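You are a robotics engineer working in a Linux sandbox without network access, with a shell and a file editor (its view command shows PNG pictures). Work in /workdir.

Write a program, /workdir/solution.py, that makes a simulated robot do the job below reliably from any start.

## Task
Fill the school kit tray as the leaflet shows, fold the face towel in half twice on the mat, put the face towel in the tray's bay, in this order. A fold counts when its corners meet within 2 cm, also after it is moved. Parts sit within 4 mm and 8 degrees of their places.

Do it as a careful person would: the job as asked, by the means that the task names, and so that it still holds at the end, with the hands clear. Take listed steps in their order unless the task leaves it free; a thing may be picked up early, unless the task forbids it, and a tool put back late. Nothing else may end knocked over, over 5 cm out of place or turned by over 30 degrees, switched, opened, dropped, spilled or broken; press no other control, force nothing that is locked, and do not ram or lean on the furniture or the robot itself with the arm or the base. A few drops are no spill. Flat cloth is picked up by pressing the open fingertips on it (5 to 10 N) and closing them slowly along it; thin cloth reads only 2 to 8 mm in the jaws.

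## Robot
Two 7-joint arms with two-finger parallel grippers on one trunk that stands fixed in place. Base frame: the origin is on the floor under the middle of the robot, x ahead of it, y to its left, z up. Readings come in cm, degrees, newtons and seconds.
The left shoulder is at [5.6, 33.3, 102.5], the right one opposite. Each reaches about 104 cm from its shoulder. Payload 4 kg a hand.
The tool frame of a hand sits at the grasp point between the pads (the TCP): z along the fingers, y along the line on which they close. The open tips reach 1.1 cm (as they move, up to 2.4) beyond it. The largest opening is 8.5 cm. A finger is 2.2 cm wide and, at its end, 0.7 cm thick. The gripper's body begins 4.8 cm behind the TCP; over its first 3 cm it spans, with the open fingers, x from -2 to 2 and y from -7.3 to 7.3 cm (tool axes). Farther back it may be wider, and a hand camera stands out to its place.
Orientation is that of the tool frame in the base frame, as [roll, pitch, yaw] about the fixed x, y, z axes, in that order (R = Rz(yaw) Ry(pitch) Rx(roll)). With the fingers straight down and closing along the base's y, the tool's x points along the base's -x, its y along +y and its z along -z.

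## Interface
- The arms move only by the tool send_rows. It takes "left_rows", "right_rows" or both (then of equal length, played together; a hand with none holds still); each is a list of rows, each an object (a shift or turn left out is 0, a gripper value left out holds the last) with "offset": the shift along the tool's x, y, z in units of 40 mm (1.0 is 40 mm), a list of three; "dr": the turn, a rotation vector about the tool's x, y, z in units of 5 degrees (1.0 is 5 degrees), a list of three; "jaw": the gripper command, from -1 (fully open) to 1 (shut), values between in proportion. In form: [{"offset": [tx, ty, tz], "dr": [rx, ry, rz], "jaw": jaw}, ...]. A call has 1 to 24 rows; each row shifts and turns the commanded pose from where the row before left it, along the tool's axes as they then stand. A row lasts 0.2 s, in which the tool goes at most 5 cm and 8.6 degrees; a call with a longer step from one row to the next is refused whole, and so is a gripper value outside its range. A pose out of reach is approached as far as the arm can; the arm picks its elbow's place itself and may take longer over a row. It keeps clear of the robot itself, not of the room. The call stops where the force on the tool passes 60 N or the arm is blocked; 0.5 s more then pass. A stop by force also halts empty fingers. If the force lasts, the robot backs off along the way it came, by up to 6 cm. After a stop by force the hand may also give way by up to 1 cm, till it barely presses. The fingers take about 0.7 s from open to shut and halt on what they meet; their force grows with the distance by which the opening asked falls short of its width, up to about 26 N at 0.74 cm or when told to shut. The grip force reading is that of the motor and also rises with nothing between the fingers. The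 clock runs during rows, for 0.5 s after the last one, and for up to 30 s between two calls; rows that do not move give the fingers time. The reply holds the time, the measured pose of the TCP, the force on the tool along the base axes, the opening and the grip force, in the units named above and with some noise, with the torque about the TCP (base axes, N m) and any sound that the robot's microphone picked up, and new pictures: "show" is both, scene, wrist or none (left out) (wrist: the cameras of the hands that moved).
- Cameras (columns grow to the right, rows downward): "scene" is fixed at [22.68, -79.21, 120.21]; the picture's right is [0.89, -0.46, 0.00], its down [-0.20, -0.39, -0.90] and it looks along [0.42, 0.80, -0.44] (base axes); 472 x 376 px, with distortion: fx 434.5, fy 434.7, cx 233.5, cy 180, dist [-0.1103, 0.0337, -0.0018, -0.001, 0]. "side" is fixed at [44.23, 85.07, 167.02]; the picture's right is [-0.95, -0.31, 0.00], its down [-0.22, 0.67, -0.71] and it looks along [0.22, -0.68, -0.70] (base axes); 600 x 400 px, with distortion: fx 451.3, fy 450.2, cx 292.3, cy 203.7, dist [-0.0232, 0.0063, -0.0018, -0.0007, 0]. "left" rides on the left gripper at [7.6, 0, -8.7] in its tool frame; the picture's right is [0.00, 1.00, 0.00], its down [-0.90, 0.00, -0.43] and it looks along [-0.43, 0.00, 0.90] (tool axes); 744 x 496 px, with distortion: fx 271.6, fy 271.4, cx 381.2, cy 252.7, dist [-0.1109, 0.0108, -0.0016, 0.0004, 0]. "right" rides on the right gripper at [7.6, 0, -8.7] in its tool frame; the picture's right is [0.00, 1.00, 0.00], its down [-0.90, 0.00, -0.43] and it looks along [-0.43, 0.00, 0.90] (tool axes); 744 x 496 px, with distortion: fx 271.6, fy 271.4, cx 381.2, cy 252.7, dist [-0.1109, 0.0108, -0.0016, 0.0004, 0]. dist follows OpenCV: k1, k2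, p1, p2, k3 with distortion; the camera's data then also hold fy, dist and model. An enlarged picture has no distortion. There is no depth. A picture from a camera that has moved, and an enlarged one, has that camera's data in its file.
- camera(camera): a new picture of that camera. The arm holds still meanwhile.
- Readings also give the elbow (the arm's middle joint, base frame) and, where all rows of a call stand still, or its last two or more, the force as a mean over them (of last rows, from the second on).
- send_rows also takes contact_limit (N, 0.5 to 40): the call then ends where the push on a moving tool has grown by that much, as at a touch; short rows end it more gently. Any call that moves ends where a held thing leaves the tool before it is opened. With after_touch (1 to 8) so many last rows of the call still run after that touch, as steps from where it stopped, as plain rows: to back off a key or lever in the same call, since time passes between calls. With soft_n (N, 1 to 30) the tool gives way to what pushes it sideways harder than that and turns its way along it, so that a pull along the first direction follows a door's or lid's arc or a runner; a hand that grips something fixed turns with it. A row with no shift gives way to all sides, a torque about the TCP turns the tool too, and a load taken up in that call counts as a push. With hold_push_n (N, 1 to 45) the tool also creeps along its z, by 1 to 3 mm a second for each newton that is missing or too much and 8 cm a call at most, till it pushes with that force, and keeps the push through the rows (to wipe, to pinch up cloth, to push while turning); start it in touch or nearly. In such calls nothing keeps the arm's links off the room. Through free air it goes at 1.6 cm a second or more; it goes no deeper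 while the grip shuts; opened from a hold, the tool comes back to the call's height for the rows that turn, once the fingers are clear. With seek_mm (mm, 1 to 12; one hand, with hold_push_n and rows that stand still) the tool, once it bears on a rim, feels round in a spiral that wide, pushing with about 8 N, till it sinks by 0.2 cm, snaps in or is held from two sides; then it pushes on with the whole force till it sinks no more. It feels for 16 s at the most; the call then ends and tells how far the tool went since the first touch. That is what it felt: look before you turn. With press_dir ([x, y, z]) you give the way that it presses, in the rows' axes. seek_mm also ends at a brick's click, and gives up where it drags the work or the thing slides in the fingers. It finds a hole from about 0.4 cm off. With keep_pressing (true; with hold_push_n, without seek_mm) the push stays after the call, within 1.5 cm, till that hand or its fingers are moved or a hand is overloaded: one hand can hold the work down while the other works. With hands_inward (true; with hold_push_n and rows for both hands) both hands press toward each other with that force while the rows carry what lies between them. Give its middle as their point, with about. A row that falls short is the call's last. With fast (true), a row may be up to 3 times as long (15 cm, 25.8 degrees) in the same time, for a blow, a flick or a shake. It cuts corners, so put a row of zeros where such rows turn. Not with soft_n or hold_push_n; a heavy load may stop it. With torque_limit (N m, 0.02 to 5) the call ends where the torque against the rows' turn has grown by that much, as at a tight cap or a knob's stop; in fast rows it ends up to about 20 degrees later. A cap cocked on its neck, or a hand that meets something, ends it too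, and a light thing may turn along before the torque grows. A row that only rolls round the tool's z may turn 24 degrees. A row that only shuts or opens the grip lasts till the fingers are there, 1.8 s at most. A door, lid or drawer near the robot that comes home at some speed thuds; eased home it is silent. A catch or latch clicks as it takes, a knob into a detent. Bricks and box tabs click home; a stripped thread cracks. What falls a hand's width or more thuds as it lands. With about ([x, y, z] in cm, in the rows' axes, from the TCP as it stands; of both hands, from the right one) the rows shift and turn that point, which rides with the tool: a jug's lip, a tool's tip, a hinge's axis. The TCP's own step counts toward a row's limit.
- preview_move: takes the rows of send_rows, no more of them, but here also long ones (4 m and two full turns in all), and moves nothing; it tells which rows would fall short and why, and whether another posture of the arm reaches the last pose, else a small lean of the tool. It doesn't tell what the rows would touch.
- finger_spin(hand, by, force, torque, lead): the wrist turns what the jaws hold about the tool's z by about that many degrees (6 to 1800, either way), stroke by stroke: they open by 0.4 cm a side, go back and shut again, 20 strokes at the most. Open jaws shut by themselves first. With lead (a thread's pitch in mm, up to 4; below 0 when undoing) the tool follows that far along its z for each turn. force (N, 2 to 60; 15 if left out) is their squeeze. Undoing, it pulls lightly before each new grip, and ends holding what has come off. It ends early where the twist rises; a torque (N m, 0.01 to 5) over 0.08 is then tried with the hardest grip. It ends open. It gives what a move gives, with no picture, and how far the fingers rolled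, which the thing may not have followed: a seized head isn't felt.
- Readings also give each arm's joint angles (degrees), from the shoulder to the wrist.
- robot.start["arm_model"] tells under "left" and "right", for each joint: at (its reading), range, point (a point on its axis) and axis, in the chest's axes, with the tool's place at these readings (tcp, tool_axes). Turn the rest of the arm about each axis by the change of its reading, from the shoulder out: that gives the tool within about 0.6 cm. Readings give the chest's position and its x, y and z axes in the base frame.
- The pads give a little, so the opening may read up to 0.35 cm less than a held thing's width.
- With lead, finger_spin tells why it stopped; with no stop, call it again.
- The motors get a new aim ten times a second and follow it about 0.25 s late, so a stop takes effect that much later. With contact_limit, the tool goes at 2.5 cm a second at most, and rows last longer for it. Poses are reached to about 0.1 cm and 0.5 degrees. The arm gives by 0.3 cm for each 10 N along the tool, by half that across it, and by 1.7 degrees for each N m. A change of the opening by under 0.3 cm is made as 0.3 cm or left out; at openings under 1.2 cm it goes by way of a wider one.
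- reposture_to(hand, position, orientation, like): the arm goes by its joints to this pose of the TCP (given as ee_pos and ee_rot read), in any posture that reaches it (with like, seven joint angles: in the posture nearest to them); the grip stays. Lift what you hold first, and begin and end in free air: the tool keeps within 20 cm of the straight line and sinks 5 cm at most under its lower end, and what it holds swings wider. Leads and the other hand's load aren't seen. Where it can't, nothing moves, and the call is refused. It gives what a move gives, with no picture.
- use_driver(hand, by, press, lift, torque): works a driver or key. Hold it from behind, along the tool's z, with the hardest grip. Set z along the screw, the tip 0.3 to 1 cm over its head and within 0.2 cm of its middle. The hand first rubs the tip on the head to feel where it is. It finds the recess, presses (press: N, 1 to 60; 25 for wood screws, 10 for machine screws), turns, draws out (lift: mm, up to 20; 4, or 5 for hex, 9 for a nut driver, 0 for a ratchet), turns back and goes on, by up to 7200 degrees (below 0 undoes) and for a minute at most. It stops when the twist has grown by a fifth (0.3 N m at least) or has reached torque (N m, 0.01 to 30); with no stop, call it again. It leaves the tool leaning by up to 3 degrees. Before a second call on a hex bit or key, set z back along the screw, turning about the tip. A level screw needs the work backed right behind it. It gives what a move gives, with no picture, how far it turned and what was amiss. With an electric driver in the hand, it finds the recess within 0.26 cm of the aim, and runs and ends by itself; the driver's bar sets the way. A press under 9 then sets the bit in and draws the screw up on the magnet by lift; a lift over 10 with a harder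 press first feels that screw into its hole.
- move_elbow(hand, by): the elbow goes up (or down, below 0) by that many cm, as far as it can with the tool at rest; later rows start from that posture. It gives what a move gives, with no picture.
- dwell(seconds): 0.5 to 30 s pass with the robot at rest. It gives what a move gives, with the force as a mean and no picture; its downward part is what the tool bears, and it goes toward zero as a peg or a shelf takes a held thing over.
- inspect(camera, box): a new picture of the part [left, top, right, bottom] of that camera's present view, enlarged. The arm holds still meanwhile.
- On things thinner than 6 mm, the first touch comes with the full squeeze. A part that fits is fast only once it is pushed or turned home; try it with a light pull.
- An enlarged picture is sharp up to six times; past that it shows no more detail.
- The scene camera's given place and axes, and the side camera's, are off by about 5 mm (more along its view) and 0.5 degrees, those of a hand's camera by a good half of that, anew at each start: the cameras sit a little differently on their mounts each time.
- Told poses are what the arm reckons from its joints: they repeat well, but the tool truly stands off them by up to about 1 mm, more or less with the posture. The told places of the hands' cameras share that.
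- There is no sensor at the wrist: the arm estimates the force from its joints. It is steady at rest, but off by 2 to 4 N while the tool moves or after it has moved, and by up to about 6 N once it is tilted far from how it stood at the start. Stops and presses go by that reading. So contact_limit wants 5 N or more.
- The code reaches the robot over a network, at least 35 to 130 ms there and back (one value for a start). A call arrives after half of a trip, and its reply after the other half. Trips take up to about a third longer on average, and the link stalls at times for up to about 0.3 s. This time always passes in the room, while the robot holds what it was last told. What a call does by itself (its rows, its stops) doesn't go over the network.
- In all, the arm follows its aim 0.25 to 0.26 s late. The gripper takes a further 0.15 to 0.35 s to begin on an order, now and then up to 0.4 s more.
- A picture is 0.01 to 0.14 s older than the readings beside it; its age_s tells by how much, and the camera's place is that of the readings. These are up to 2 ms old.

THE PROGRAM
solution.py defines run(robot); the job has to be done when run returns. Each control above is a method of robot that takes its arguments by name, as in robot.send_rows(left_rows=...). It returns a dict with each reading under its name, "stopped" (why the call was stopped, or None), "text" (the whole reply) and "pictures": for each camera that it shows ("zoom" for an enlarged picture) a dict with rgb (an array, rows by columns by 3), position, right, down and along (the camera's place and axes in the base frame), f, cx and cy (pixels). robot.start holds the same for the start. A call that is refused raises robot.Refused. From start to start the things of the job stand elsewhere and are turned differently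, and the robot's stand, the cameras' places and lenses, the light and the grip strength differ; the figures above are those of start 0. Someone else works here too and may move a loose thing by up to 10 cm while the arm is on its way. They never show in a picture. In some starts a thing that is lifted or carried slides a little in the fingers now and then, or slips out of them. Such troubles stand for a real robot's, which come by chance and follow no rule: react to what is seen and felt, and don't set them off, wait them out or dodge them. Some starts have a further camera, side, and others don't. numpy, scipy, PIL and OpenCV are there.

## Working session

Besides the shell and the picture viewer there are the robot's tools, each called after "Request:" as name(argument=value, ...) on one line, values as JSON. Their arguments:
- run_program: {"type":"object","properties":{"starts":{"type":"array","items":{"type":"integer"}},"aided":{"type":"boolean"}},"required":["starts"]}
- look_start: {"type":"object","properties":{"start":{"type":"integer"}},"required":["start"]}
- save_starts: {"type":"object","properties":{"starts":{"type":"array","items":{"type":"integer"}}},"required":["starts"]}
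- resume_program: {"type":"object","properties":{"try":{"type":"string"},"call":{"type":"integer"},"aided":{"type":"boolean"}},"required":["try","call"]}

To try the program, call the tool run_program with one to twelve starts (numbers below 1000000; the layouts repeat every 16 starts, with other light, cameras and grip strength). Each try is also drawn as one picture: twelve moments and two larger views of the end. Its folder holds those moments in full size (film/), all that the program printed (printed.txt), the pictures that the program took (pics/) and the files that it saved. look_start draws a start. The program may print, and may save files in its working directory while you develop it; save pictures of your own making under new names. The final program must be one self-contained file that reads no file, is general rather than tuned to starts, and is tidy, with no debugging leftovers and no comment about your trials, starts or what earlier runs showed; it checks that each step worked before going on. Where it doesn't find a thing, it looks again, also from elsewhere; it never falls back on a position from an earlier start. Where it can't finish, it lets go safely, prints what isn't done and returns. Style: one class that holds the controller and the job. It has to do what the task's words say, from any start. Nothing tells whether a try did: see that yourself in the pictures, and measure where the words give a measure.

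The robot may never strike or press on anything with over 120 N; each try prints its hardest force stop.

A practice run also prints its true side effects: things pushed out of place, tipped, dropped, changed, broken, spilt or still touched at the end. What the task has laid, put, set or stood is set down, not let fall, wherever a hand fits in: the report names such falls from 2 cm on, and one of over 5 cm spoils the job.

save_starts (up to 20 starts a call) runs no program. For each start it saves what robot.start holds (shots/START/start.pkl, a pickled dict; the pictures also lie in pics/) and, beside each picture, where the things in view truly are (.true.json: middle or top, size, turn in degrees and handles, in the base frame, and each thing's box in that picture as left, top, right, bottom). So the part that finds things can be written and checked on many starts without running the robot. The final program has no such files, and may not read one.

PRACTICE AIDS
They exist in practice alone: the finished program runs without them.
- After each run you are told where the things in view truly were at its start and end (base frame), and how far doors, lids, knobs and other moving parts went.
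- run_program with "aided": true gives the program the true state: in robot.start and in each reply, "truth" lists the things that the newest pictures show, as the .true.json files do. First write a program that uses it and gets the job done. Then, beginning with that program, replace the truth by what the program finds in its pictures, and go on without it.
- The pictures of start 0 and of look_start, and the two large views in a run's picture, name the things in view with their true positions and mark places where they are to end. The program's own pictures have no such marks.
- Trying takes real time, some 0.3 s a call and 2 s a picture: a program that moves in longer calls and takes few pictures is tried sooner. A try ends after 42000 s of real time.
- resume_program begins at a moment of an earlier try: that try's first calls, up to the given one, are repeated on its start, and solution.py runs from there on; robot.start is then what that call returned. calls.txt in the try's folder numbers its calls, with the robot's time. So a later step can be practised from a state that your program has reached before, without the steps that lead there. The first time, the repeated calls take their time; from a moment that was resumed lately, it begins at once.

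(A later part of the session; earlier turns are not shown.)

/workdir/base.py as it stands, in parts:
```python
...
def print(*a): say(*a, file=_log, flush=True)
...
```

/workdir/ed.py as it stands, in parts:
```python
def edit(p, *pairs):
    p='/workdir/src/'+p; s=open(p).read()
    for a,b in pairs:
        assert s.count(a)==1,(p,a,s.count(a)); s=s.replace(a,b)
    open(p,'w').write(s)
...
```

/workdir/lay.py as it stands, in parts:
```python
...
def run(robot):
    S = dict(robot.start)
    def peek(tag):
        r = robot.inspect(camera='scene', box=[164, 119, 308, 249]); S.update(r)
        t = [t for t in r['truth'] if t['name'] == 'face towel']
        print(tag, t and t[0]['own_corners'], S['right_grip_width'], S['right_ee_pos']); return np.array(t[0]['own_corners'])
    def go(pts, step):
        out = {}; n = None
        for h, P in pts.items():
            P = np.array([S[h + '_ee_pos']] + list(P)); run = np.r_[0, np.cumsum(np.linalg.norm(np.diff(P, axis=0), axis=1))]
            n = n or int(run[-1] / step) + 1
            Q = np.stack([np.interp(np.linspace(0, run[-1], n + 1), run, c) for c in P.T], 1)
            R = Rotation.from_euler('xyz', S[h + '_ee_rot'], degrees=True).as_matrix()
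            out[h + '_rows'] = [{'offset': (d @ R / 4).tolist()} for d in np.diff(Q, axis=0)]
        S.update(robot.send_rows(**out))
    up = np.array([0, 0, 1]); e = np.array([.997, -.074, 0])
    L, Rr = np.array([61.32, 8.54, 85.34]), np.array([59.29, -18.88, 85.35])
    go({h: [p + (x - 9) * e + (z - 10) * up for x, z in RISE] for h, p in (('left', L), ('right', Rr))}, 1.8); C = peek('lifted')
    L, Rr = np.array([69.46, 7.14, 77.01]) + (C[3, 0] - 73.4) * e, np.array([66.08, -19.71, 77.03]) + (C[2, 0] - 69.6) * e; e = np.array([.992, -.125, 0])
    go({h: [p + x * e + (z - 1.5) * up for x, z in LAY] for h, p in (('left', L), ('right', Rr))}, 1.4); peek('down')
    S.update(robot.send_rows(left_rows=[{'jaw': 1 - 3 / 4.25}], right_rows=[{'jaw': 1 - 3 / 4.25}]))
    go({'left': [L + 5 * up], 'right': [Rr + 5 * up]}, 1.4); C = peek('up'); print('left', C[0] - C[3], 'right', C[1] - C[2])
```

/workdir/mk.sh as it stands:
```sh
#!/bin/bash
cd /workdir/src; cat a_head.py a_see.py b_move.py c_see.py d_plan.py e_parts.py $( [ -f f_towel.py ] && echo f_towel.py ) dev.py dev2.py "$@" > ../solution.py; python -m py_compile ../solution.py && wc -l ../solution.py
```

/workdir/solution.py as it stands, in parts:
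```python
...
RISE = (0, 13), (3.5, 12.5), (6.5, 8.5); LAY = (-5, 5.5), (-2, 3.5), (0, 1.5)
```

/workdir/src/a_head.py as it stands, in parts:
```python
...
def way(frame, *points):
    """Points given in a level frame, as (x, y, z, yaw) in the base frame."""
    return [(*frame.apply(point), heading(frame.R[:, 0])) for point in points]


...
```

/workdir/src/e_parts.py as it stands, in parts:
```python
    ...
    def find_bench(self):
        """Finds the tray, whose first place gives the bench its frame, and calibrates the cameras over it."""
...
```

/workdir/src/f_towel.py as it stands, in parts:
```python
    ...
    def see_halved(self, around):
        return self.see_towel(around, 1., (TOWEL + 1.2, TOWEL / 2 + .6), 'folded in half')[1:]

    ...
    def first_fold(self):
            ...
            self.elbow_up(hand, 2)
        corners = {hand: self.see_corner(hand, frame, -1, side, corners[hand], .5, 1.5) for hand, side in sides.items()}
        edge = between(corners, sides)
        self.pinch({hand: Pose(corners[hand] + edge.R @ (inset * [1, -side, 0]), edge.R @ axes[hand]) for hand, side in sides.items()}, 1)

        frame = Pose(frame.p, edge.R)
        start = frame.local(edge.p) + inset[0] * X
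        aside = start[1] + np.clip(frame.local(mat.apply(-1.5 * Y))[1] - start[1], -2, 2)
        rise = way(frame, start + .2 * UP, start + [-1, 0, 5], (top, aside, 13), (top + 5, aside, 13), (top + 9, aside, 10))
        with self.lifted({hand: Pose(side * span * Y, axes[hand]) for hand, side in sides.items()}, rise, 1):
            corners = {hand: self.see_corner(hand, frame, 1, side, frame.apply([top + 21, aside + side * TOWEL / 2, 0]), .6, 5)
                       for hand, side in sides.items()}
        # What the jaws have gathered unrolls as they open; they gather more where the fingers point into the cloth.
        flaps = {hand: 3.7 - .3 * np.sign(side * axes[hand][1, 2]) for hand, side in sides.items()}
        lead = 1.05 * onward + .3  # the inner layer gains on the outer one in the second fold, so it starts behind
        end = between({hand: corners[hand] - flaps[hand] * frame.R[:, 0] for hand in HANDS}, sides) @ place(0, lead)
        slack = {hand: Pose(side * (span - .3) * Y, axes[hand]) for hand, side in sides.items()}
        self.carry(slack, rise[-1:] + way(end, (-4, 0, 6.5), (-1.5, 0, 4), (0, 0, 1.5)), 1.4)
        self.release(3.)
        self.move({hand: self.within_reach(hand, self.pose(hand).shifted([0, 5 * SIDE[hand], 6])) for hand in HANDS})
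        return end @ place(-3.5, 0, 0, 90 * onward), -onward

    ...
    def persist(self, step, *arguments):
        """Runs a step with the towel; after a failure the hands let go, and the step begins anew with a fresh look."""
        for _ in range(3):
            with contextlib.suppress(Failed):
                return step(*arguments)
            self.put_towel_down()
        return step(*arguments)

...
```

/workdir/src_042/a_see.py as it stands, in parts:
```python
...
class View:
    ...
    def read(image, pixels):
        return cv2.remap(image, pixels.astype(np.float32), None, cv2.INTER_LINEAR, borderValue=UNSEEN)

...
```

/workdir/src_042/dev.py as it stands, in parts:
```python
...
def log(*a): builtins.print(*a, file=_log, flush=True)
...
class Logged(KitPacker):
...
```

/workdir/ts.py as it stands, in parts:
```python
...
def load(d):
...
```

```bash
cd /workdir && python - <<'EOF'
import re
s=open('lay.py').read()
s=s.replace("""    go({h: [p + (x - 9) * e + (z - 10) * up for x, z in RISE] for h, p in (('left', L), ('right', Rr))}, 1.8); C = peek('lifted')""",
"""    peek('first')
    for x, z in RISE:
        go({h: [p + (x - 9) * e + (z - 10) * up] for h, p in (('left', L), ('right', Rr))}, 1.8); C = peek('lifted')""").replace('[164, 119, 308, 249]','[150, 109, 330, 259]')
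open('lay2.py','w').write(s)
EOF
(cat lay2.py; echo "RISE = (0, 13), (3.5, 12.5), (6.5, 8.5); LAY = (-5, 5.5), (-2, 3.5), (0, 1.5)") > solution.py
```

```text
(no output)
```

Request:
resume_program(try="045_start282", call=36, aided=true)

```text
start 282: the program ran to its end; ended at 76 s after 12 calls; force stops 0; side effects: none; picture: runs/050_start282/film.png
truly, at the start (base frame, cm): crayon box middle [61.7, 32.2, 77.7], turned -85.0 degrees; yellow squared notebook middle [77.4, 20.4, 80.6], turned -113.0 degrees; eraser middle [71.9, 36.0, 75.8], turned -119.0 degrees; pencil tube middle [66.2, 23.7, 78.0], turned -22.0 degrees; glue stick middle [55.7, 17.4, 77.2], turned -90.0 degrees; highlighter middle [67.0, 36.2, 77.5], turned -79.0 degrees; face towel middle [70.7, -7.5, 73.3], its own corners [[56.2, 9.3, 73.3], [54.0, -20.9, 73.4], [84.3, -23.6, 73.3], [86.4, 6.5, 73.6]], 100% lying open; mat top [71.6, -4.5, 73.0], turned -90.0 degrees; tray's bay top [65.6, -36.0, 73.4], turned -90.0 degrees; notebook stand middle [77.4, 20.4, 74.6], turned -113.0 degrees; kit tray middle [70.6, -36.0, 74.7], turned -90.0 degrees
truly, at the end (base frame, cm): crayon box middle [61.7, 32.2, 77.7], turned -85.0 degrees; yellow squared notebook middle [77.4, 20.4, 80.6], turned -113.0 degrees; eraser middle [71.9, 36.0, 75.8], turned -119.0 degrees; pencil tube middle [66.2, 23.7, 78.0], turned -22.0 degrees; glue stick middle [55.7, 17.4, 77.2], turned -90.0 degrees; highlighter middle [67.0, 36.2, 77.5], turned -79.0 degrees; face towel middle [63.8, -7.1, 73.6], its own corners [[72.5, 7.2, 74.3], [69.7, -21.3, 75.0], [69.5, -22.6, 73.3], [72.4, 7.1, 73.5]], 52% lying open; mat top [71.6, -4.5, 73.0], turned -90.0 degrees; tray's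 bay top [65.6, -36.0, 73.4], turned -90.0 degrees; notebook stand middle [77.4, 20.4, 74.6], turned -113.0 degrees; kit tray middle [70.6, -36.0, 74.7], turned -90.0 degrees; leaflet middle [100.6, -5.0, 86.3], turned -85.0 degrees
first [[56.6, 9.0, 77.2], [54.2, -20.1, 77.7], [78.7, -24.6, 73.3], [82.3, 5.4, 73.6]] 0.36 [54.47, -19.61, 79.93]
lifted [[52.4, 10.4, 85.8], [50.1, -18.7, 86.2], [68.7, -22.7, 73.3], [72.3, 7.3, 73.6]] 0.36 [50.35, -18.2, 88.37]
lifted [[55.9, 10.1, 85.2], [53.5, -19.0, 85.6], [68.7, -22.7, 73.3], [72.3, 7.3, 73.6]] 0.36 [53.79, -18.43, 87.81]
lifted [[58.9, 9.9, 81.3], [56.5, -19.3, 81.7], [68.7, -22.7, 73.3], [72.3, 7.3, 73.6]] 0.36 [56.81, -18.73, 83.86]
down [[68.3, 8.4, 74.4], [64.9, -20.1, 75.0], [69.5, -22.4, 73.3], [72.6, 7.2, 73.5]] 0.36 [65.2, -19.57, 77.14]
up [[72.5, 7.2, 74.3], [69.7, -21.3, 75.0], [69.5, -22.6, 73.3], [72.4, 7.1, 73.5]] 2.96 [65.23, -19.64, 82.06]
left [0.1 0.1 0.8] right [0.2 1.3 1.7]
```

```bash
cd /workdir && cat > tz.py <<'EOF'
import glob,cv2,numpy as np,sys
fs=sorted(glob.glob('/workdir/runs/%s_*/pics/*zoom*.png'%sys.argv[1]))[-6:]
ims=[cv2.resize(cv2.imread(f),(560,466)) for f in fs]; ims+=[0*ims[0]]*(6-len(ims))
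cv2.imwrite('/workdir/v/m.png',np.vstack([np.hstack(ims[:3]),np.hstack(ims[3:6])]))
EOF
python tz.py 050
```

```text
(no output)
```

View /workdir/v/m.png

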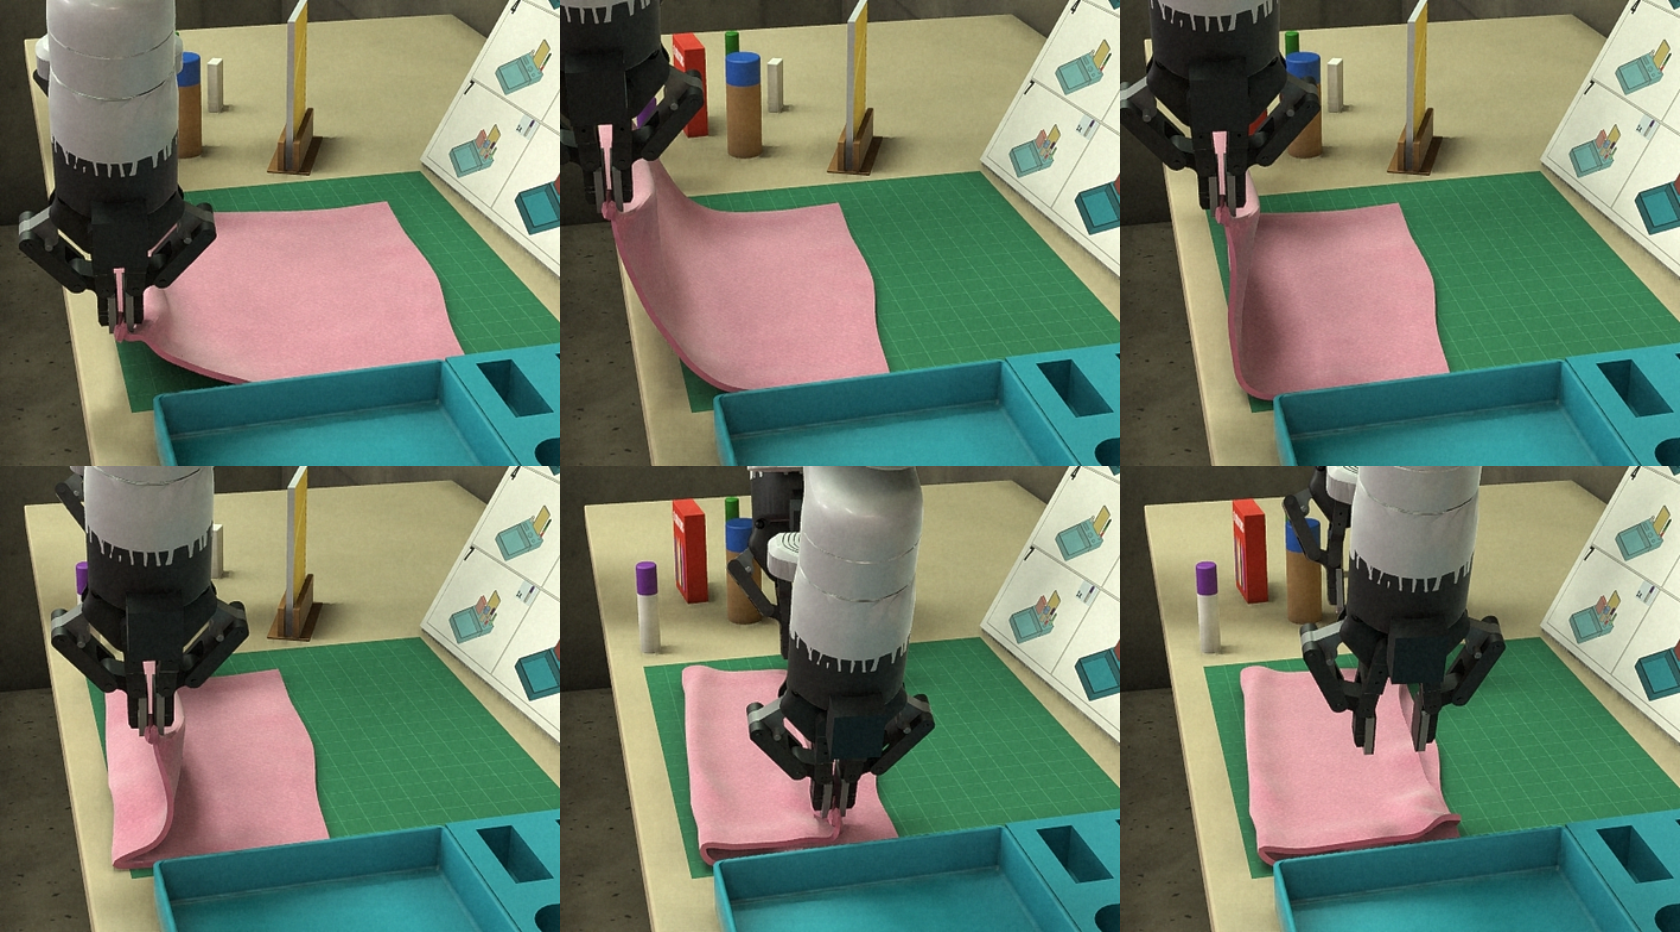

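```bash
cd /workdir && cp -r src src_045 && python - <<'EOF'
from ed import *
edit('src/f_towel.py',
 ("(top, aside, 13), (top + 5, aside, 13), (top + 9, aside, 10))","(top, aside, 13), (top + 3.5, aside, 12.5), (top + 6.5, aside, 8.5))"),
 ("way(end, (-4, 0, 6.5), (-1.5, 0, 4), (0, 0, 1.5)), 1.4)","way(end, (-5, 0, 5.5), (-2, 0, 3.5), (0, 0, 1.5)), 1.4)"))
EOF
cat ed.py; cat > src/x13.py <<'EOF'
def run(robot):
    import traceback
    b = Logged(robot); log('P', P)
    try:
        b.find_bench(); around, side = b.persist(b.first_fold); b.see_halved(around)
    except Exception as e:
        log(traceback.format_exc()); print('ERROR', repr(e))
EOF
grep -n "top + 3.5\|(-5, 0, 5.5)" src/f_towel.py; ./mk.sh x13.py
```

```text
def edit(p, *pairs):
    p='/workdir/src/'+p; s=open(p).read()
    for a,b in pairs:
        assert s.count(a)==1,(p,a,s.count(a)); s=s.replace(a,b)
    open(p,'w').write(s)
def method(p,name,text):
    """replace a method (or top-level function) by text"""
    import re
    p='/workdir/src/'+p; s=open(p).read()
    m=re.search(r'^((?: {4})?)(@\w+[^\n]*\n\1)?def %s\('%name,s,re.M); ind=m[1]
    e=re.compile(r'\n\n+(?=%s\S)'%ind).search(s,m.end())
    end=e.start() if e else len(s.rstrip('\n'))
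    new=s[:m.start()]+text.strip('\n')+s[end:] if text.strip() else s[:m.start()].rstrip('\n')+s[end:]
    open(p,'w').write(new)
1903 ../solution.pyTraceback (most recent call last):
  File "<stdin>", line 2, in <module>
  File "/workdir/ed.py", line 2, in edit
    p='/workdir/src/'+p; s=open(p).read()
                           ~~~~^^^
FileNotFoundError: [Errno 2] No such file or directory: '/workdir/src/src/f_towel.py'
```

```bash
cd /workdir && python - <<'EOF'
from ed import *
edit('f_towel.py',
 ("(top, aside, 13), (top + 5, aside, 13), (top + 9, aside, 10))","(top, aside, 13), (top + 3.5, aside, 12.5), (top + 6.5, aside, 8.5))"),
 ("way(end, (-4, 0, 6.5), (-1.5, 0, 4), (0, 0, 1.5)), 1.4)","way(end, (-5, 0, 5.5), (-2, 0, 3.5), (0, 0, 1.5)), 1.4)"))
EOF
grep -n "top + 3.5\|(-5, 0, 5.5)" src/f_towel.py; ./mk.sh x13.py
```

```text
151:        rise = way(frame, start + .2 * UP, start + [-1, 0, 5], (top, aside, 13), (top + 3.5, aside, 12.5), (top + 6.5, aside, 8.5))
160:        self.carry(slack, rise[-1:] + way(end, (-5, 0, 5.5), (-2, 0, 3.5), (0, 0, 1.5)), 1.4)
1903 ../solution.py
```

Request:
run_program(starts=[282,275,276,286,218,229,243,222,247,274,281,290], aided=true)

```text
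start 282: the program ran to its end; ended at 92 s after 51 calls; force stops 0; side effects: none; picture: runs/051_start282/film.png
truly, at the start (base frame, cm): crayon box middle [61.7, 32.2, 77.7], turned -85.0 degrees; yellow squared notebook middle [77.4, 20.4, 80.6], turned -113.0 degrees; eraser middle [71.9, 36.0, 75.8], turned -119.0 degrees; pencil tube middle [66.2, 23.7, 78.0], turned -22.0 degrees; glue stick middle [55.7, 17.4, 77.2], turned -90.0 degrees; highlighter middle [67.0, 36.2, 77.5], turned -79.0 degrees; face towel middle [70.7, -7.5, 73.3], its own corners [[56.2, 9.3, 73.3], [54.0, -20.9, 73.4], [84.3, -23.6, 73.3], [86.4, 6.5, 73.6]], 100% lying open; mat top [71.6, -4.5, 73.0], turned -90.0 degrees; tray's bay top [65.6, -36.0, 73.4], turned -90.0 degrees; notebook stand middle [77.4, 20.4, 74.6], turned -113.0 degrees; kit tray middle [70.6, -36.0, 74.7], turned -90.0 degrees
truly, at the end (base frame, cm): crayon box middle [61.7, 32.2, 77.7], turned -85.0 degrees; yellow squared notebook middle [77.4, 20.4, 80.6], turned -113.0 degrees; eraser middle [71.9, 36.0, 75.8], turned -119.0 degrees; pencil tube middle [66.2, 23.7, 78.0], turned -22.0 degrees; glue stick middle [55.7, 17.4, 77.2], turned -90.0 degrees; highlighter middle [67.0, 36.2, 77.5], turned -79.0 degrees; face towel middle [64.9, -5.9, 73.6], its own corners [[73.7, 8.8, 74.3], [70.4, -20.0, 74.3], [70.8, -21.8, 73.3], [73.6, 8.3, 73.4]], 54% lying open; mat top [71.6, -4.5, 73.0], turned -90.0 degrees; tray's bay top [65.6, -36.0, 73.4], turned -90.0 degrees; tall riser middle [18.0, 80.5, 79.0], turned 0.0 degrees; notebook stand middle [77.4, 20.4, 74.6], turned -113.0 degrees
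truly, parts that move: left steel cupboard door turns from 0 (shut) to 105 (open) degrees: 0 at the start, 0 to 0 on the way, 0 at the end

start 275: the program ran to its end; ended at 90 s after 51 calls; force stops 0; side effects: none; picture: runs/051_start275/film.png
truly, at the start (base frame, cm): crayon box middle [65.9, 22.9, 77.7], turned -142.0 degrees; yellow squared notebook middle [84.7, 19.8, 80.6], turned -121.0 degrees; eraser middle [76.1, 23.3, 75.8], turned -97.0 degrees; pencil tube middle [64.7, 15.3, 78.0], turned -20.0 degrees; glue stick middle [67.1, 31.4, 77.2], turned -101.0 degrees; highlighter middle [55.4, 26.0, 77.5], turned -110.0 degrees; face towel middle [72.0, -6.9, 73.3], its own corners [[58.3, 10.6, 73.3], [54.7, -19.4, 73.4], [84.8, -23.7, 73.3], [88.4, 6.3, 73.6]], 100% lying open; mat top [71.6, -4.5, 73.0], turned -90.0 degrees; tray's bay top [65.6, -36.0, 73.4], turned -90.0 degrees; kit tray middle [70.6, -36.0, 74.7], turned -90.0 degrees; notebook stand middle [84.7, 19.8, 74.6], turned -121.0 degrees
truly, at the end (base frame, cm): crayon box middle [65.9, 22.9, 77.7], turned -142.0 degrees; yellow squared notebook middle [84.7, 19.8, 80.6], turned -121.0 degrees; eraser middle [76.1, 23.3, 75.8], turned -97.0 degrees; pencil tube middle [64.7, 15.3, 78.0], turned -20.0 degrees; glue stick middle [67.1, 31.4, 77.2], turned -101.0 degrees; highlighter middle [55.4, 26.0, 77.5], turned -110.0 degrees; face towel middle [64.6, -5.8, 73.7], its own corners [[73.8, 8.0, 74.5], [69.5, -20.2, 73.9], [69.8, -22.0, 73.3], [74.4, 7.9, 73.5]], 54% lying open; mat top [71.6, -4.5, 73.0], turned -90.0 degrees; tray's bay top [65.6, -36.0, 73.4], turned -90.0 degrees; tall riser middle [18.0, 80.5, 79.0], turned 0.0 degrees
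truly, parts that move: left steel cupboard door turns from 0 (shut) to 105 (open) degrees: 0 at the start, 0 to 0 on the way, 0 at the end

start 276: the program ran to its end; ended at 86 s after 50 calls; force stops 0; side effects: none; picture: runs/051_start276/film.png
truly, at the start (base frame, cm): crayon box middle [75.8, 25.6, 77.7], turned 145.0 degrees; yellow squared notebook middle [73.8, 36.3, 80.6], turned -117.0 degrees; eraser middle [61.7, 43.8, 75.8], turned -84.0 degrees; pencil tube middle [64.0, 33.7, 78.0], turned -138.0 degrees; glue stick middle [65.6, 40.4, 77.2], turned -79.0 degrees; highlighter middle [67.6, 47.4, 77.5], turned -79.0 degrees; face towel middle [70.9, 3.6, 73.3], its own corners [[53.2, 17.0, 73.3], [57.5, -13.0, 73.4], [87.6, -9.2, 73.3], [83.3, 20.6, 73.6]], 100% lying open; mat top [71.6, 5.5, 73.0], turned -90.0 degrees; tray's bay top [65.6, -26.0, 73.4], turned -90.0 degrees; tall riser middle [18.0, 90.5, 79.0], turned 0.0 degrees; purple notebook pack middle [17.5, 98.5, 83.9], turned 0.0 degrees; kit tray middle [70.6, -26.0, 74.7], turned -90.0 degrees; blue notebook pack middle [17.5, 104.5, 83.9], turned 0.0 degrees
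truly, at the end (base frame, cm): crayon box middle [75.8, 25.6, 77.7], turned 145.0 degrees; yellow squared notebook middle [73.8, 36.3, 80.6], turned -117.0 degrees; eraser middle [61.7, 43.8, 75.8], turned -84.0 degrees; pencil tube middle [64.0, 33.7, 78.0], turned -138.0 degrees; glue stick middle [65.6, 40.4, 77.2], turned -79.0 degrees; highlighter middle [67.6, 47.4, 77.5], turned -79.0 degrees; face towel middle [65.0, 3.0, 73.7], its own corners [[69.6, 19.1, 74.7], [73.4, -9.2, 74.3], [75.1, -11.0, 73.3], [70.6, 18.9, 73.5]], 56% lying open; mat top [71.6, 5.5, 73.0], turned -90.0 degrees; tray's bay top [65.6, -26.0, 73.4], turned -90.0 degrees; left steel cupboard door middle [70.7, -73.8, 92.0], turned to 0.0 degrees (shut 0.0, open 105.0)
truly, parts that move: left steel cupboard door turns from 0 (shut) to 105 (open) degrees: 0 at the start, 0 to 0 on the way, 0 at the end

start 286: the program ran to its end; ended at 85 s after 49 calls; force stops 0; side effects: none; picture: runs/051_start286/film.png
truly, at the start (base frame, cm): crayon box middle [57.0, 25.9, 77.7], turned -162.0 degrees; yellow squared notebook middle [79.3, 32.8, 80.6], turned -64.0 degrees; eraser middle [73.0, 45.2, 75.8], turned -72.0 degrees; pencil tube middle [63.9, 51.0, 78.0], turned -29.0 degrees; glue stick middle [66.5, 29.3, 77.2], turned -67.0 degrees; highlighter middle [66.7, 40.0, 77.5], turned -84.0 degrees; face towel middle [74.3, 2.7, 73.3], its own corners [[58.0, 17.8, 73.3], [59.2, -12.4, 73.4], [89.6, -11.8, 73.3], [88.4, 18.4, 73.6]], 100% lying open; mat top [71.6, 5.5, 73.0], turned -90.0 degrees; tray's bay top [65.6, -26.0, 73.4], turned -90.0 degrees; kit tray middle [70.6, -26.0, 74.7], turned -90.0 degrees; notebook stand middle [79.3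, 32.8, 74.6], turned -64.0 degrees
truly, at the end (base frame, cm): crayon box middle [57.0, 25.9, 77.7], turned -162.0 degrees; yellow squared notebook middle [79.3, 32.8, 80.6], turned -64.0 degrees; eraser middle [73.0, 45.2, 75.8], turned -72.0 degrees; pencil tube middle [63.9, 51.0, 78.0], turned -29.0 degrees; glue stick middle [66.5, 29.3, 77.2], turned -67.0 degrees; highlighter middle [66.7, 40.0, 77.5], turned -84.0 degrees; face towel middle [64.7, 2.8, 73.7], its own corners [[71.4, 18.0, 74.5], [71.8, -10.7, 73.9], [72.2, -12.4, 73.3], [72.2, 17.8, 73.5]], 54% lying open; mat top [71.6, 5.5, 73.0], turned -90.0 degrees; tray's bay top [65.6, -26.0, 73.4], turned -90.0 degrees; left steel cupboard door middle [70.7, -73.8, 92.0], turned to 0.0 degrees (shut 0.0, open 105.0)
truly, parts that move: left steel cupboard door turns from 0 (shut) to 105 (open) degrees: 0 at the start, 0 to 0 on the way, 0 at the end

start 218: the program ran to its end; ended at 92 s after 51 calls; force stops 0; side effects: none; picture: runs/051_start218/film.png
truly, at the start (base frame, cm): crayon box middle [61.7, 32.2, 77.7], turned -85.0 degrees; yellow squared notebook middle [77.4, 20.4, 80.6], turned -113.0 degrees; eraser middle [71.9, 36.0, 75.8], turned -119.0 degrees; pencil tube middle [66.2, 23.7, 78.0], turned -22.0 degrees; glue stick middle [55.7, 17.4, 77.2], turned -90.0 degrees; highlighter middle [67.0, 36.2, 77.5], turned -79.0 degrees; face towel middle [70.7, -7.5, 73.3], its own corners [[56.2, 9.3, 73.3], [54.0, -20.9, 73.4], [84.3, -23.6, 73.3], [86.4, 6.5, 73.6]], 100% lying open; mat top [71.6, -4.5, 73.0], turned -90.0 degrees; tray's bay top [65.6, -36.0, 73.4], turned -90.0 degrees; tall riser middle [18.0, 80.5, 79.0], turned 0.0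 degrees; purple notebook pack middle [17.5, 88.5, 83.9], turned 0.0 degrees; kit tray middle [70.6, -36.0, 74.7], turned -90.0 degrees; blue notebook pack middle [17.5, 94.5, 83.9], turned 0.0 degrees
truly, at the end (base frame, cm): crayon box middle [61.7, 32.2, 77.7], turned -85.0 degrees; yellow squared notebook middle [77.4, 20.4, 80.6], turned -113.0 degrees; eraser middle [71.9, 36.0, 75.8], turned -119.0 degrees; pencil tube middle [66.2, 23.7, 78.0], turned -22.0 degrees; glue stick middle [55.7, 17.4, 77.2], turned -90.0 degrees; highlighter middle [67.0, 36.2, 77.5], turned -79.0 degrees; face towel middle [64.4, -6.5, 73.7], its own corners [[73.2, 7.4, 74.8], [69.7, -20.5, 74.4], [70.1, -22.6, 73.3], [73.6, 7.5, 73.5]], 56% lying open; mat top [71.6, -4.5, 73.0], turned -90.0 degrees; tray's bay top [65.6, -36.0, 73.4], turned -90.0 degrees; tall riser middle [18.0, 80.5, 79.0], turned 0.0 degrees
truly, parts that move: left steel cupboard door turns from 0 (shut) to 105 (open) degrees: 0 at the start, 0 to 0 on the way, 0 at the end

start 229: the program ran to its end; ended at 84 s after 49 calls; force stops 0; side effects: none; picture: runs/051_start229/film.png
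truly, at the start (base frame, cm): crayon box middle [75.2, 49.1, 77.7], turned -162.0 degrees; yellow squared notebook middle [70.4, 36.2, 80.6], turned -109.0 degrees; eraser middle [61.9, 45.5, 75.8], turned -98.0 degrees; pencil tube middle [59.9, 54.2, 78.0], turned 66.0 degrees; glue stick middle [66.1, 44.6, 77.2], turned -92.0 degrees; highlighter middle [69.6, 49.3, 77.5], turned -86.0 degrees; face towel middle [71.3, 8.2, 73.3], its own corners [[55.7, 24.0, 73.3], [55.6, -6.3, 73.4], [86.0, -6.9, 73.3], [86.0, 23.3, 73.6]], 100% lying open; mat top [71.6, 10.5, 73.0], turned -90.0 degrees; tray's bay top [65.6, -21.0, 73.4], turned -90.0 degrees; notebook stand middle [70.4, 36.2, 74.6], turned -109.0 degrees; kit tray middle [70.6, -21.0, 74.7], turned -90.0 degrees
truly, at the end (base frame, cm): crayon box middle [75.2, 49.1, 77.7], turned -162.0 degrees; yellow squared notebook middle [70.4, 36.2, 80.6], turned -109.0 degrees; eraser middle [61.9, 45.5, 75.8], turned -98.0 degrees; pencil tube middle [59.9, 54.2, 78.0], turned 66.0 degrees; glue stick middle [66.1, 44.6, 77.2], turned -92.0 degrees; highlighter middle [69.6, 49.3, 77.5], turned -86.0 degrees; face towel middle [64.4, 8.1, 73.7], its own corners [[71.8, 22.8, 74.7], [70.9, -5.4, 74.1], [71.5, -7.6, 73.3], [72.9, 22.7, 73.5]], 56% lying open; mat top [71.6, 10.5, 73.0], turned -90.0 degrees; tray's bay top [65.6, -21.0, 73.4], turned -90.0 degrees; left steel cupboard door middle [70.7, -68.8, 92.0], turned to 0.0 degrees (shut 0.0, open 105.0); notebook stand middle [70.4, 36.2, 74.6], turned -109.0 degrees
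truly, parts that move: left steel cupboard door turns from 0 (shut) to 105 (open) degrees: 0 at the start, 0 to 0 on the way, 0 at the end

start 243: the program ran to its end; ended at 90 s after 50 calls; force stops 0; side effects: none; picture: runs/051_start243/film.png
truly, at the start (base frame, cm): crayon box middle [65.9, 22.9, 77.7], turned -142.0 degrees; yellow squared notebook middle [84.7, 19.8, 80.6], turned -121.0 degrees; eraser middle [76.1, 23.3, 75.8], turned -97.0 degrees; pencil tube middle [64.7, 15.3, 78.0], turned -20.0 degrees; glue stick middle [67.1, 31.4, 77.2], turned -101.0 degrees; highlighter middle [55.4, 26.0, 77.5], turned -110.0 degrees; face towel middle [72.0, -6.9, 73.3], its own corners [[58.3, 10.6, 73.3], [54.7, -19.4, 73.4], [84.8, -23.7, 73.3], [88.4, 6.3, 73.6]], 100% lying open; mat top [71.6, -4.5, 73.0], turned -90.0 degrees; tray's bay top [65.6, -36.0, 73.4], turned -90.0 degrees; kit tray middle [70.6, -36.0, 74.7], turned -90.0 degrees; tall riser middle [18.0, 80.5, 79.0], turned 0.0 degrees; purple notebook pack middle [17.5, 88.5, 83.9], turned 0.0 degrees
truly, at the end (base frame, cm): crayon box middle [65.9, 22.9, 77.7], turned -142.0 degrees; yellow squared notebook middle [84.7, 19.8, 80.6], turned -121.0 degrees; eraser middle [76.1, 23.3, 75.8], turned -97.0 degrees; pencil tube middle [64.7, 15.3, 78.0], turned -20.0 degrees; glue stick middle [67.1, 31.4, 77.2], turned -101.0 degrees; highlighter middle [55.4, 26.0, 77.5], turned -110.0 degrees; face towel middle [64.3, -6.0, 73.7], its own corners [[73.3, 7.8, 74.6], [69.1, -20.1, 74.3], [69.9, -22.0, 73.3], [73.8, 8.0, 73.5]], 55% lying open; mat top [71.6, -4.5, 73.0], turned -90.0 degrees; tray's bay top [65.6, -36.0, 73.4], turned -90.0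 degrees; tall riser middle [18.0, 80.5, 79.0], turned 0.0 degrees
truly, parts that move: left steel cupboard door turns from 0 (shut) to 105 (open) degrees: 0 at the start, 0 to 0 on the way, 0 at the end

start 222: the program ran to its end; ended at 83 s after 50 calls; force stops 0; side effects: none; picture: runs/051_start222/film.png
truly, at the start (base frame, cm): crayon box middle [57.0, 25.9, 77.7], turned -162.0 degrees; yellow squared notebook middle [79.3, 32.8, 80.6], turned -64.0 degrees; eraser middle [73.0, 45.2, 75.8], turned -72.0 degrees; pencil tube middle [63.9, 51.0, 78.0], turned -29.0 degrees; glue stick middle [66.5, 29.3, 77.2], turned -67.0 degrees; highlighter middle [66.7, 40.0, 77.5], turned -84.0 degrees; face towel middle [74.3, 2.7, 73.3], its own corners [[58.0, 17.8, 73.3], [59.2, -12.4, 73.4], [89.6, -11.8, 73.3], [88.4, 18.4, 73.6]], 100% lying open; mat top [71.6, 5.5, 73.0], turned -90.0 degrees; tray's bay top [65.6, -26.0, 73.4], turned -90.0 degrees; tall riser middle [18.0, 90.5, 79.0], turned 0.0 degrees
truly, at the end (base frame, cm): crayon box middle [57.0, 25.9, 77.7], turned -162.0 degrees; yellow squared notebook middle [79.3, 32.8, 80.6], turned -64.0 degrees; eraser middle [73.0, 45.2, 75.8], turned -72.0 degrees; pencil tube middle [63.9, 51.0, 78.0], turned -29.0 degrees; glue stick middle [66.5, 29.3, 77.2], turned -67.0 degrees; highlighter middle [66.7, 40.0, 77.5], turned -84.0 degrees; face towel middle [64.7, 2.5, 73.6], its own corners [[71.3, 17.7, 74.4], [71.9, -11.0, 73.9], [72.5, -12.4, 73.3], [71.8, 17.8, 73.5]], 54% lying open; mat top [71.6, 5.5, 73.0], turned -90.0 degrees; tray's bay top [65.6, -26.0, 73.4], turned -90.0 degrees; left steel cupboard door middle [70.7, -73.8, 92.0], turned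 to 0.0 degrees (shut 0.0, open 105.0)
truly, parts that move: left steel cupboard door turns from 0 (shut) to 105 (open) degrees: 0 at the start, 0 to 0 on the way, 0 at the end

start 247: the program ran to its end; ended at 87 s after 49 calls; force stops 0; side effects: none; picture: runs/051_start247/film.png
truly, at the start (base frame, cm): crayon box middle [37.3, 51.1, 77.7], turned 96.0 degrees; yellow squared notebook middle [45.6, 67.7, 80.6], turned -8.0 degrees; eraser middle [30.1, 75.1, 75.8], turned -47.0 degrees; pencil tube middle [32.7, 61.6, 78.0], turned -121.0 degrees; glue stick middle [24.0, 54.2, 77.2], turned -35.0 degrees; highlighter middle [25.8, 71.3, 77.5], turned -47.0 degrees; face towel middle [58.3, 41.8, 73.3], its own corners [[36.3, 39.0, 73.3], [60.3, 20.6, 73.4], [79.2, 44.4, 73.3], [55.2, 62.7, 73.6]], 100% lying open; mat top [57.4, 43.9, 73.0], turned -45.0 degrees; tray's bay top [75.4, 17.4, 73.4], turned -45.0 degrees; notebook stand middle [45.6, 67.7, 74.6], turned -8.0 degrees
truly, at the end (base frame, cm): crayon box middle [37.3, 51.1, 77.7], turned 96.0 degrees; yellow squared notebook middle [45.6, 67.7, 80.6], turned -8.0 degrees; eraser middle [30.1, 75.1, 75.8], turned -47.0 degrees; pencil tube middle [32.7, 61.6, 78.0], turned -121.0 degrees; glue stick middle [24.0, 54.2, 77.2], turned -35.0 degrees; highlighter middle [25.8, 71.3, 77.5], turned -47.0 degrees; face towel middle [62.2, 39.1, 73.7], its own corners [[46.4, 31.0, 73.3], [48.2, 32.1, 74.7], [65.2, 54.8, 74.7], [64.6, 55.4, 73.6]], 53% lying open; mat top [57.4, 43.9, 73.0], turned -45.0 degrees; tray's bay top [75.4, 17.4, 73.4], turned -45.0 degrees; kit tray middle [78.9, 20.9, 74.7], turned -45.0 degrees

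start 274: the program ran to its end; ended at 90 s after 49 calls; force stops 0; side effects: none; picture: runs/051_start274/film.png
truly, at the start (base frame, cm): crayon box middle [32.7, 72.0, 77.7], turned 179.0 degrees; yellow squared notebook middle [51.5, 68.9, 80.6], turned -42.0 degrees; eraser middle [28.1, 68.3, 75.8], turned -66.0 degrees; pencil tube middle [36.0, 51.7, 78.0], turned -53.0 degrees; glue stick middle [25.9, 58.4, 77.2], turned -82.0 degrees; highlighter middle [30.2, 62.4, 77.5], turned -19.0 degrees; face towel middle [55.1, 44.1, 73.3], its own corners [[32.9, 43.3, 73.3], [55.1, 22.8, 73.4], [76.1, 44.7, 73.3], [53.8, 64.8, 74.0]], 100% lying open; mat top [57.4, 43.9, 73.0], turned -45.0 degrees; tray's bay top [75.4, 17.4, 73.4], turned -45.0 degrees; notebook stand middle [51.5, 68.9, 74.6], turned -42.0 degrees
truly, at the end (base frame, cm): crayon box middle [32.7, 72.0, 77.7], turned 179.0 degrees; yellow squared notebook middle [51.5, 68.9, 80.6], turned -42.0 degrees; eraser middle [28.1, 68.3, 75.8], turned -66.0 degrees; pencil tube middle [36.0, 51.7, 78.0], turned -53.0 degrees; glue stick middle [25.9, 58.4, 77.2], turned -82.0 degrees; highlighter middle [30.2, 62.4, 77.5], turned -19.0 degrees; face towel middle [61.3, 39.1, 73.7], its own corners [[45.0, 32.3, 73.3], [46.7, 33.2, 74.8], [65.4, 54.5, 74.7], [65.1, 54.9, 73.5]], 53% lying open; mat top [57.4, 43.9, 73.0], turned -45.0 degrees; tray's bay top [75.4, 17.4, 73.4], turned -45.0 degrees; kit tray middle [78.9, 20.9, 74.7], turned -45.0 degrees

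start 281: the program ran to its end; ended at 93 s after 49 calls; force stops 0; side effects: none; picture: runs/051_start281/film.png
truly, at the start (base frame, cm): crayon box middle [29.1, 71.6, 77.7], turned -64.0 degrees; yellow squared notebook middle [47.2, 74.9, 80.6], turned -84.0 degrees; eraser middle [25.5, 65.9, 75.8], turned -77.0 degrees; pencil tube middle [42.6, 63.5, 78.0], turned 87.0 degrees; glue stick middle [34.9, 58.6, 77.2], turned -74.0 degrees; highlighter middle [22.2, 62.5, 77.5], turned -50.0 degrees; face towel middle [60.6, 45.9, 73.3], its own corners [[38.5, 44.1, 73.3], [61.5, 24.6, 73.4], [81.6, 47.3, 73.3], [58.6, 66.9, 73.6]], 100% lying open; mat top [57.4, 43.9, 73.0], turned -45.0 degrees; tray's bay top [75.4, 17.4, 73.4], turned -45.0 degrees; notebook stand middle [47.2, 74.9, 74.6], turned -84.0 degrees
truly, at the end (base frame, cm): crayon box middle [29.1, 71.6, 77.7], turned -64.0 degrees; yellow squared notebook middle [47.2, 74.9, 80.6], turned -84.0 degrees; eraser middle [25.5, 65.9, 75.8], turned -77.0 degrees; pencil tube middle [42.6, 63.5, 78.0], turned 87.0 degrees; glue stick middle [34.9, 58.6, 77.2], turned -74.0 degrees; highlighter middle [22.2, 62.5, 77.5], turned -50.0 degrees; face towel middle [63.2, 40.4, 73.7], its own corners [[46.9, 33.4, 73.3], [48.6, 34.4, 74.8], [67.5, 55.7, 74.8], [66.8, 56.4, 73.6]], 52% lying open; mat top [57.4, 43.9, 73.0], turned -45.0 degrees; tray's bay top [75.4, 17.4, 73.4], turned -45.0 degrees; kit tray middle [78.9, 20.9, 74.7], turned -45.0 degrees

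start 290: the program ran to its end; ended at 83 s after 49 calls; force stops 0; side effects: none; picture: runs/051_start290/film.png
truly, at the start (base frame, cm): crayon box middle [32.7, 72.0, 77.7], turned 179.0 degrees; yellow squared notebook middle [51.5, 68.9, 80.6], turned -42.0 degrees; eraser middle [28.1, 68.3, 75.8], turned -66.0 degrees; pencil tube middle [36.0, 51.7, 78.0], turned -53.0 degrees; glue stick middle [25.9, 58.4, 77.2], turned -82.0 degrees; highlighter middle [30.2, 62.4, 77.5], turned -19.0 degrees; face towel middle [55.1, 44.1, 73.3], its own corners [[32.9, 43.3, 73.3], [55.1, 22.8, 73.4], [76.1, 44.7, 73.3], [53.8, 64.8, 74.0]], 100% lying open; mat top [57.4, 43.9, 73.0], turned -45.0 degrees; tray's bay top [75.4, 17.4, 73.4], turned -45.0 degrees; notebook stand middle [51.5, 68.9, 74.6], turned -42.0 degrees
truly, at the end (base frame, cm): crayon box middle [32.7, 72.0, 77.7], turned 179.0 degrees; yellow squared notebook middle [51.5, 68.9, 80.6], turned -42.0 degrees; eraser middle [28.1, 68.3, 75.8], turned -66.0 degrees; pencil tube middle [36.0, 51.7, 78.0], turned -53.0 degrees; glue stick middle [25.9, 58.4, 77.2], turned -82.0 degrees; highlighter middle [30.2, 62.4, 77.5], turned -19.0 degrees; face towel middle [61.0, 38.8, 73.6], its own corners [[44.7, 32.1, 73.3], [46.3, 33.1, 74.8], [65.5, 54.1, 74.7], [65.0, 54.6, 73.5]], 53% lying open; mat top [57.4, 43.9, 73.0], turned -45.0 degrees; tray's bay top [75.4, 17.4, 73.4], turned -45.0 degrees; kit tray middle [78.9, 20.9, 74.7], turned -45.0 degrees
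```

```bash
cd /workdir && python ts6.py 051 | cut -c1-110; cat > tf1.py <<'EOF'
import numpy as np
A=np.load('/tmp/f1.npy')
for dg in (0,1):
  for l in (1,0):
    m=(A[:,15]==dg)&(A[:,2]==l); print('diag',dg,'left',l,'n',m.sum(),'flap %.2f sd %.2f | top-bot %.2f sd %.2f | botmove %.2f'%(A[m,3].mean(),A[m,3].std(),(A[m,3]-A[m,4]).mean(),(A[m,3]-A[m,4]).std(),A[m,14].mean()))
EOF
python tf1.py; python ts6.py 043 045 >/dev/null; python tf1.py
```

```text
run start left flap bot far farO width force farmove inset insetP cerr tipflap botmove diag z
[ 51.00 218.00   1.00   3.37   3.76   0.21  -1.28   0.59  15.00  -1.72   2.06   0.25   0.22  -0.08  -0.10   0.
[ 51.00 218.00   0.00   3.38   4.04  -1.28   0.21   0.45  31.00  -2.91   1.69   0.13   0.08  -0.23   0.00   0.
[ 51.00 222.00   1.00   3.50   4.01  -0.28  -1.01   0.43  28.20  -1.61   2.03   0.03   0.10  -0.09   0.00   0.
[ 51.00 222.00   0.00   3.81   4.39  -1.01  -0.28   0.49  27.60  -3.31   1.74   0.14   0.02  -0.19   0.10   0.
[ 51.00 229.00   1.00   2.93   4.03  -0.10  -1.24   0.40  40.90  -1.76   2.03   0.19   0.39  -0.18   0.00   0.
[ 51.00 229.00   0.00   3.39   4.10  -1.24  -0.10   0.40  41.20  -2.96   1.71   0.13   0.13  -0.20   0.00   0.
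[ 51.00 243.00   1.00   3.18   3.64  -0.08  -0.61   0.43  39.10  -1.81   2.09   0.15   0.34  -0.19  -0.10   0.
[ 51.00 243.00   0.00   3.20   4.27  -0.61  -0.08   0.47  24.60  -1.99   1.73   0.30   0.03  -0.29  -0.08   0.
[ 51.00 247.00   1.00   3.03   3.87  -0.03  -0.67   0.40  38.60  -1.63   1.75   0.19   0.13  -0.13  -0.08   1.
[ 51.00 247.00   0.00   3.49   4.30  -0.67  -0.03   0.40  39.00  -2.69   1.66   0.02  -0.10  -0.03   0.00   1.
[ 51.00 274.00   1.00   3.12   3.61   0.73  -0.18   0.44  19.70  -1.59   1.78   0.24   0.30  -0.15   0.00   1.
[ 51.00 274.00   0.00   3.30   4.00  -0.18   0.73   0.61   9.30  -1.71   1.84   0.06   0.09  -0.03   0.00   1.
[ 51.00 275.00   1.00   3.38   3.99   0.13  -0.67   0.65  14.90  -1.89   2.19   0.24   0.35  -0.07   0.10   0.
[ 51.00 275.00   0.00   3.58   4.16  -0.67   0.13   0.60  14.00  -2.29   1.64   0.24   0.03  -0.13  -0.10   0.
[ 51.00 276.00   1.00   3.05   4.01  -0.15   0.03   0.59  10.40  -1.63   1.89   0.20   0.38  -0.12   0.00   0.
[ 51.00 276.00   0.00   2.82   4.25   0.03  -0.15   0.41  19.40  -1.75   1.67  -0.10  -0.11   0.09   0.00   0.
[ 51.00 281.00   1.00   2.72   3.71  -0.10  -0.26   0.48  12.00  -1.59   1.70   0.23   0.17  -0.20   0.00   1.
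[ 51.00 281.00   0.00   3.50   4.16  -0.26  -0.10   0.40  43.00  -2.45   1.75   0.05   0.09  -0.05  -0.14   1.
[ 51.00 282.00   1.00   4.40   4.34  -0.11  -0.18   0.60  18.00  -1.39   2.09   0.17   0.16  -0.05  -0.10   0.
[ 51.00 282.00   0.00   3.41   3.95  -0.18  -0.11   0.36  40.70  -1.78   1.74  -0.03   0.02   0.08  -0.09   0.
[ 51.00 286.00   1.00   3.32   4.12  -0.11  -0.96   0.65  13.70  -1.90   2.12   0.23   0.29  -0.08   0.10   0.
[ 51.00 286.00   0.00   3.62   4.01  -0.96  -0.11   0.65  14.30  -2.20   1.79   0.18   0.04  -0.08  -0.10   0.
[ 51.00 290.00   1.00   3.19   3.89   0.52   0.04   0.41  40.30  -1.63   1.64   0.10   0.09  -0.08   0.00   1.
[ 51.00 290.00   0.00   3.46   3.98   0.04   0.52   0.41  40.50  -2.60   1.79   0.07   0.22  -0.01  -0.21   1.
diag 0 left 1 n 8 flap 3.39 sd 0.42 | top-bot -0.60 sd 0.34 | botmove -0.01
diag 0 left 0 n 8 flap 3.40 sd 0.28 | top-bot -0.75 sd 0.32 | botmove -0.03
diag 1 left 1 n 4 flap 3.01 sd 0.18 | top-bot -0.75 sd 0.18 | botmove -0.02
diag 1 left 0 n 4 flap 3.44 sd 0.08 | top-bot -0.67 sd 0.10 | botmove -0.09
diag 0 left 1 n 10 flap 3.75 sd 0.25 | top-bot 0.10 sd 0.33 | botmove -0.03
diag 0 left 0 n 10 flap 4.26 sd 0.86 | top-bot 0.35 sd 0.54 | botmove 0.12
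diag 1 left 1 n 14 flap 3.11 sd 0.16 | top-bot -0.27 sd 0.33 | botmove -0.02
diag 1 left 0 n 14 flap 3.46 sd 0.30 | top-bot -0.27 sd 0.11 | botmove -0.31
```

```bash
cd /workdir && python - <<'EOF'
from ed import *
edit('f_towel.py',("flaps = {hand: 3.7 - .3","flaps = {hand: 3.05 - .3"))
EOF
./mk.sh x0.py && tail -6 solution.py
```

```text
1902 ../solution.py
def run(robot):
    import traceback
    b = Logged(robot); log('P', P)
    try: b.work()
    except Exception as e:
        log(traceback.format_exc()); print('CRASH', repr(e))
```

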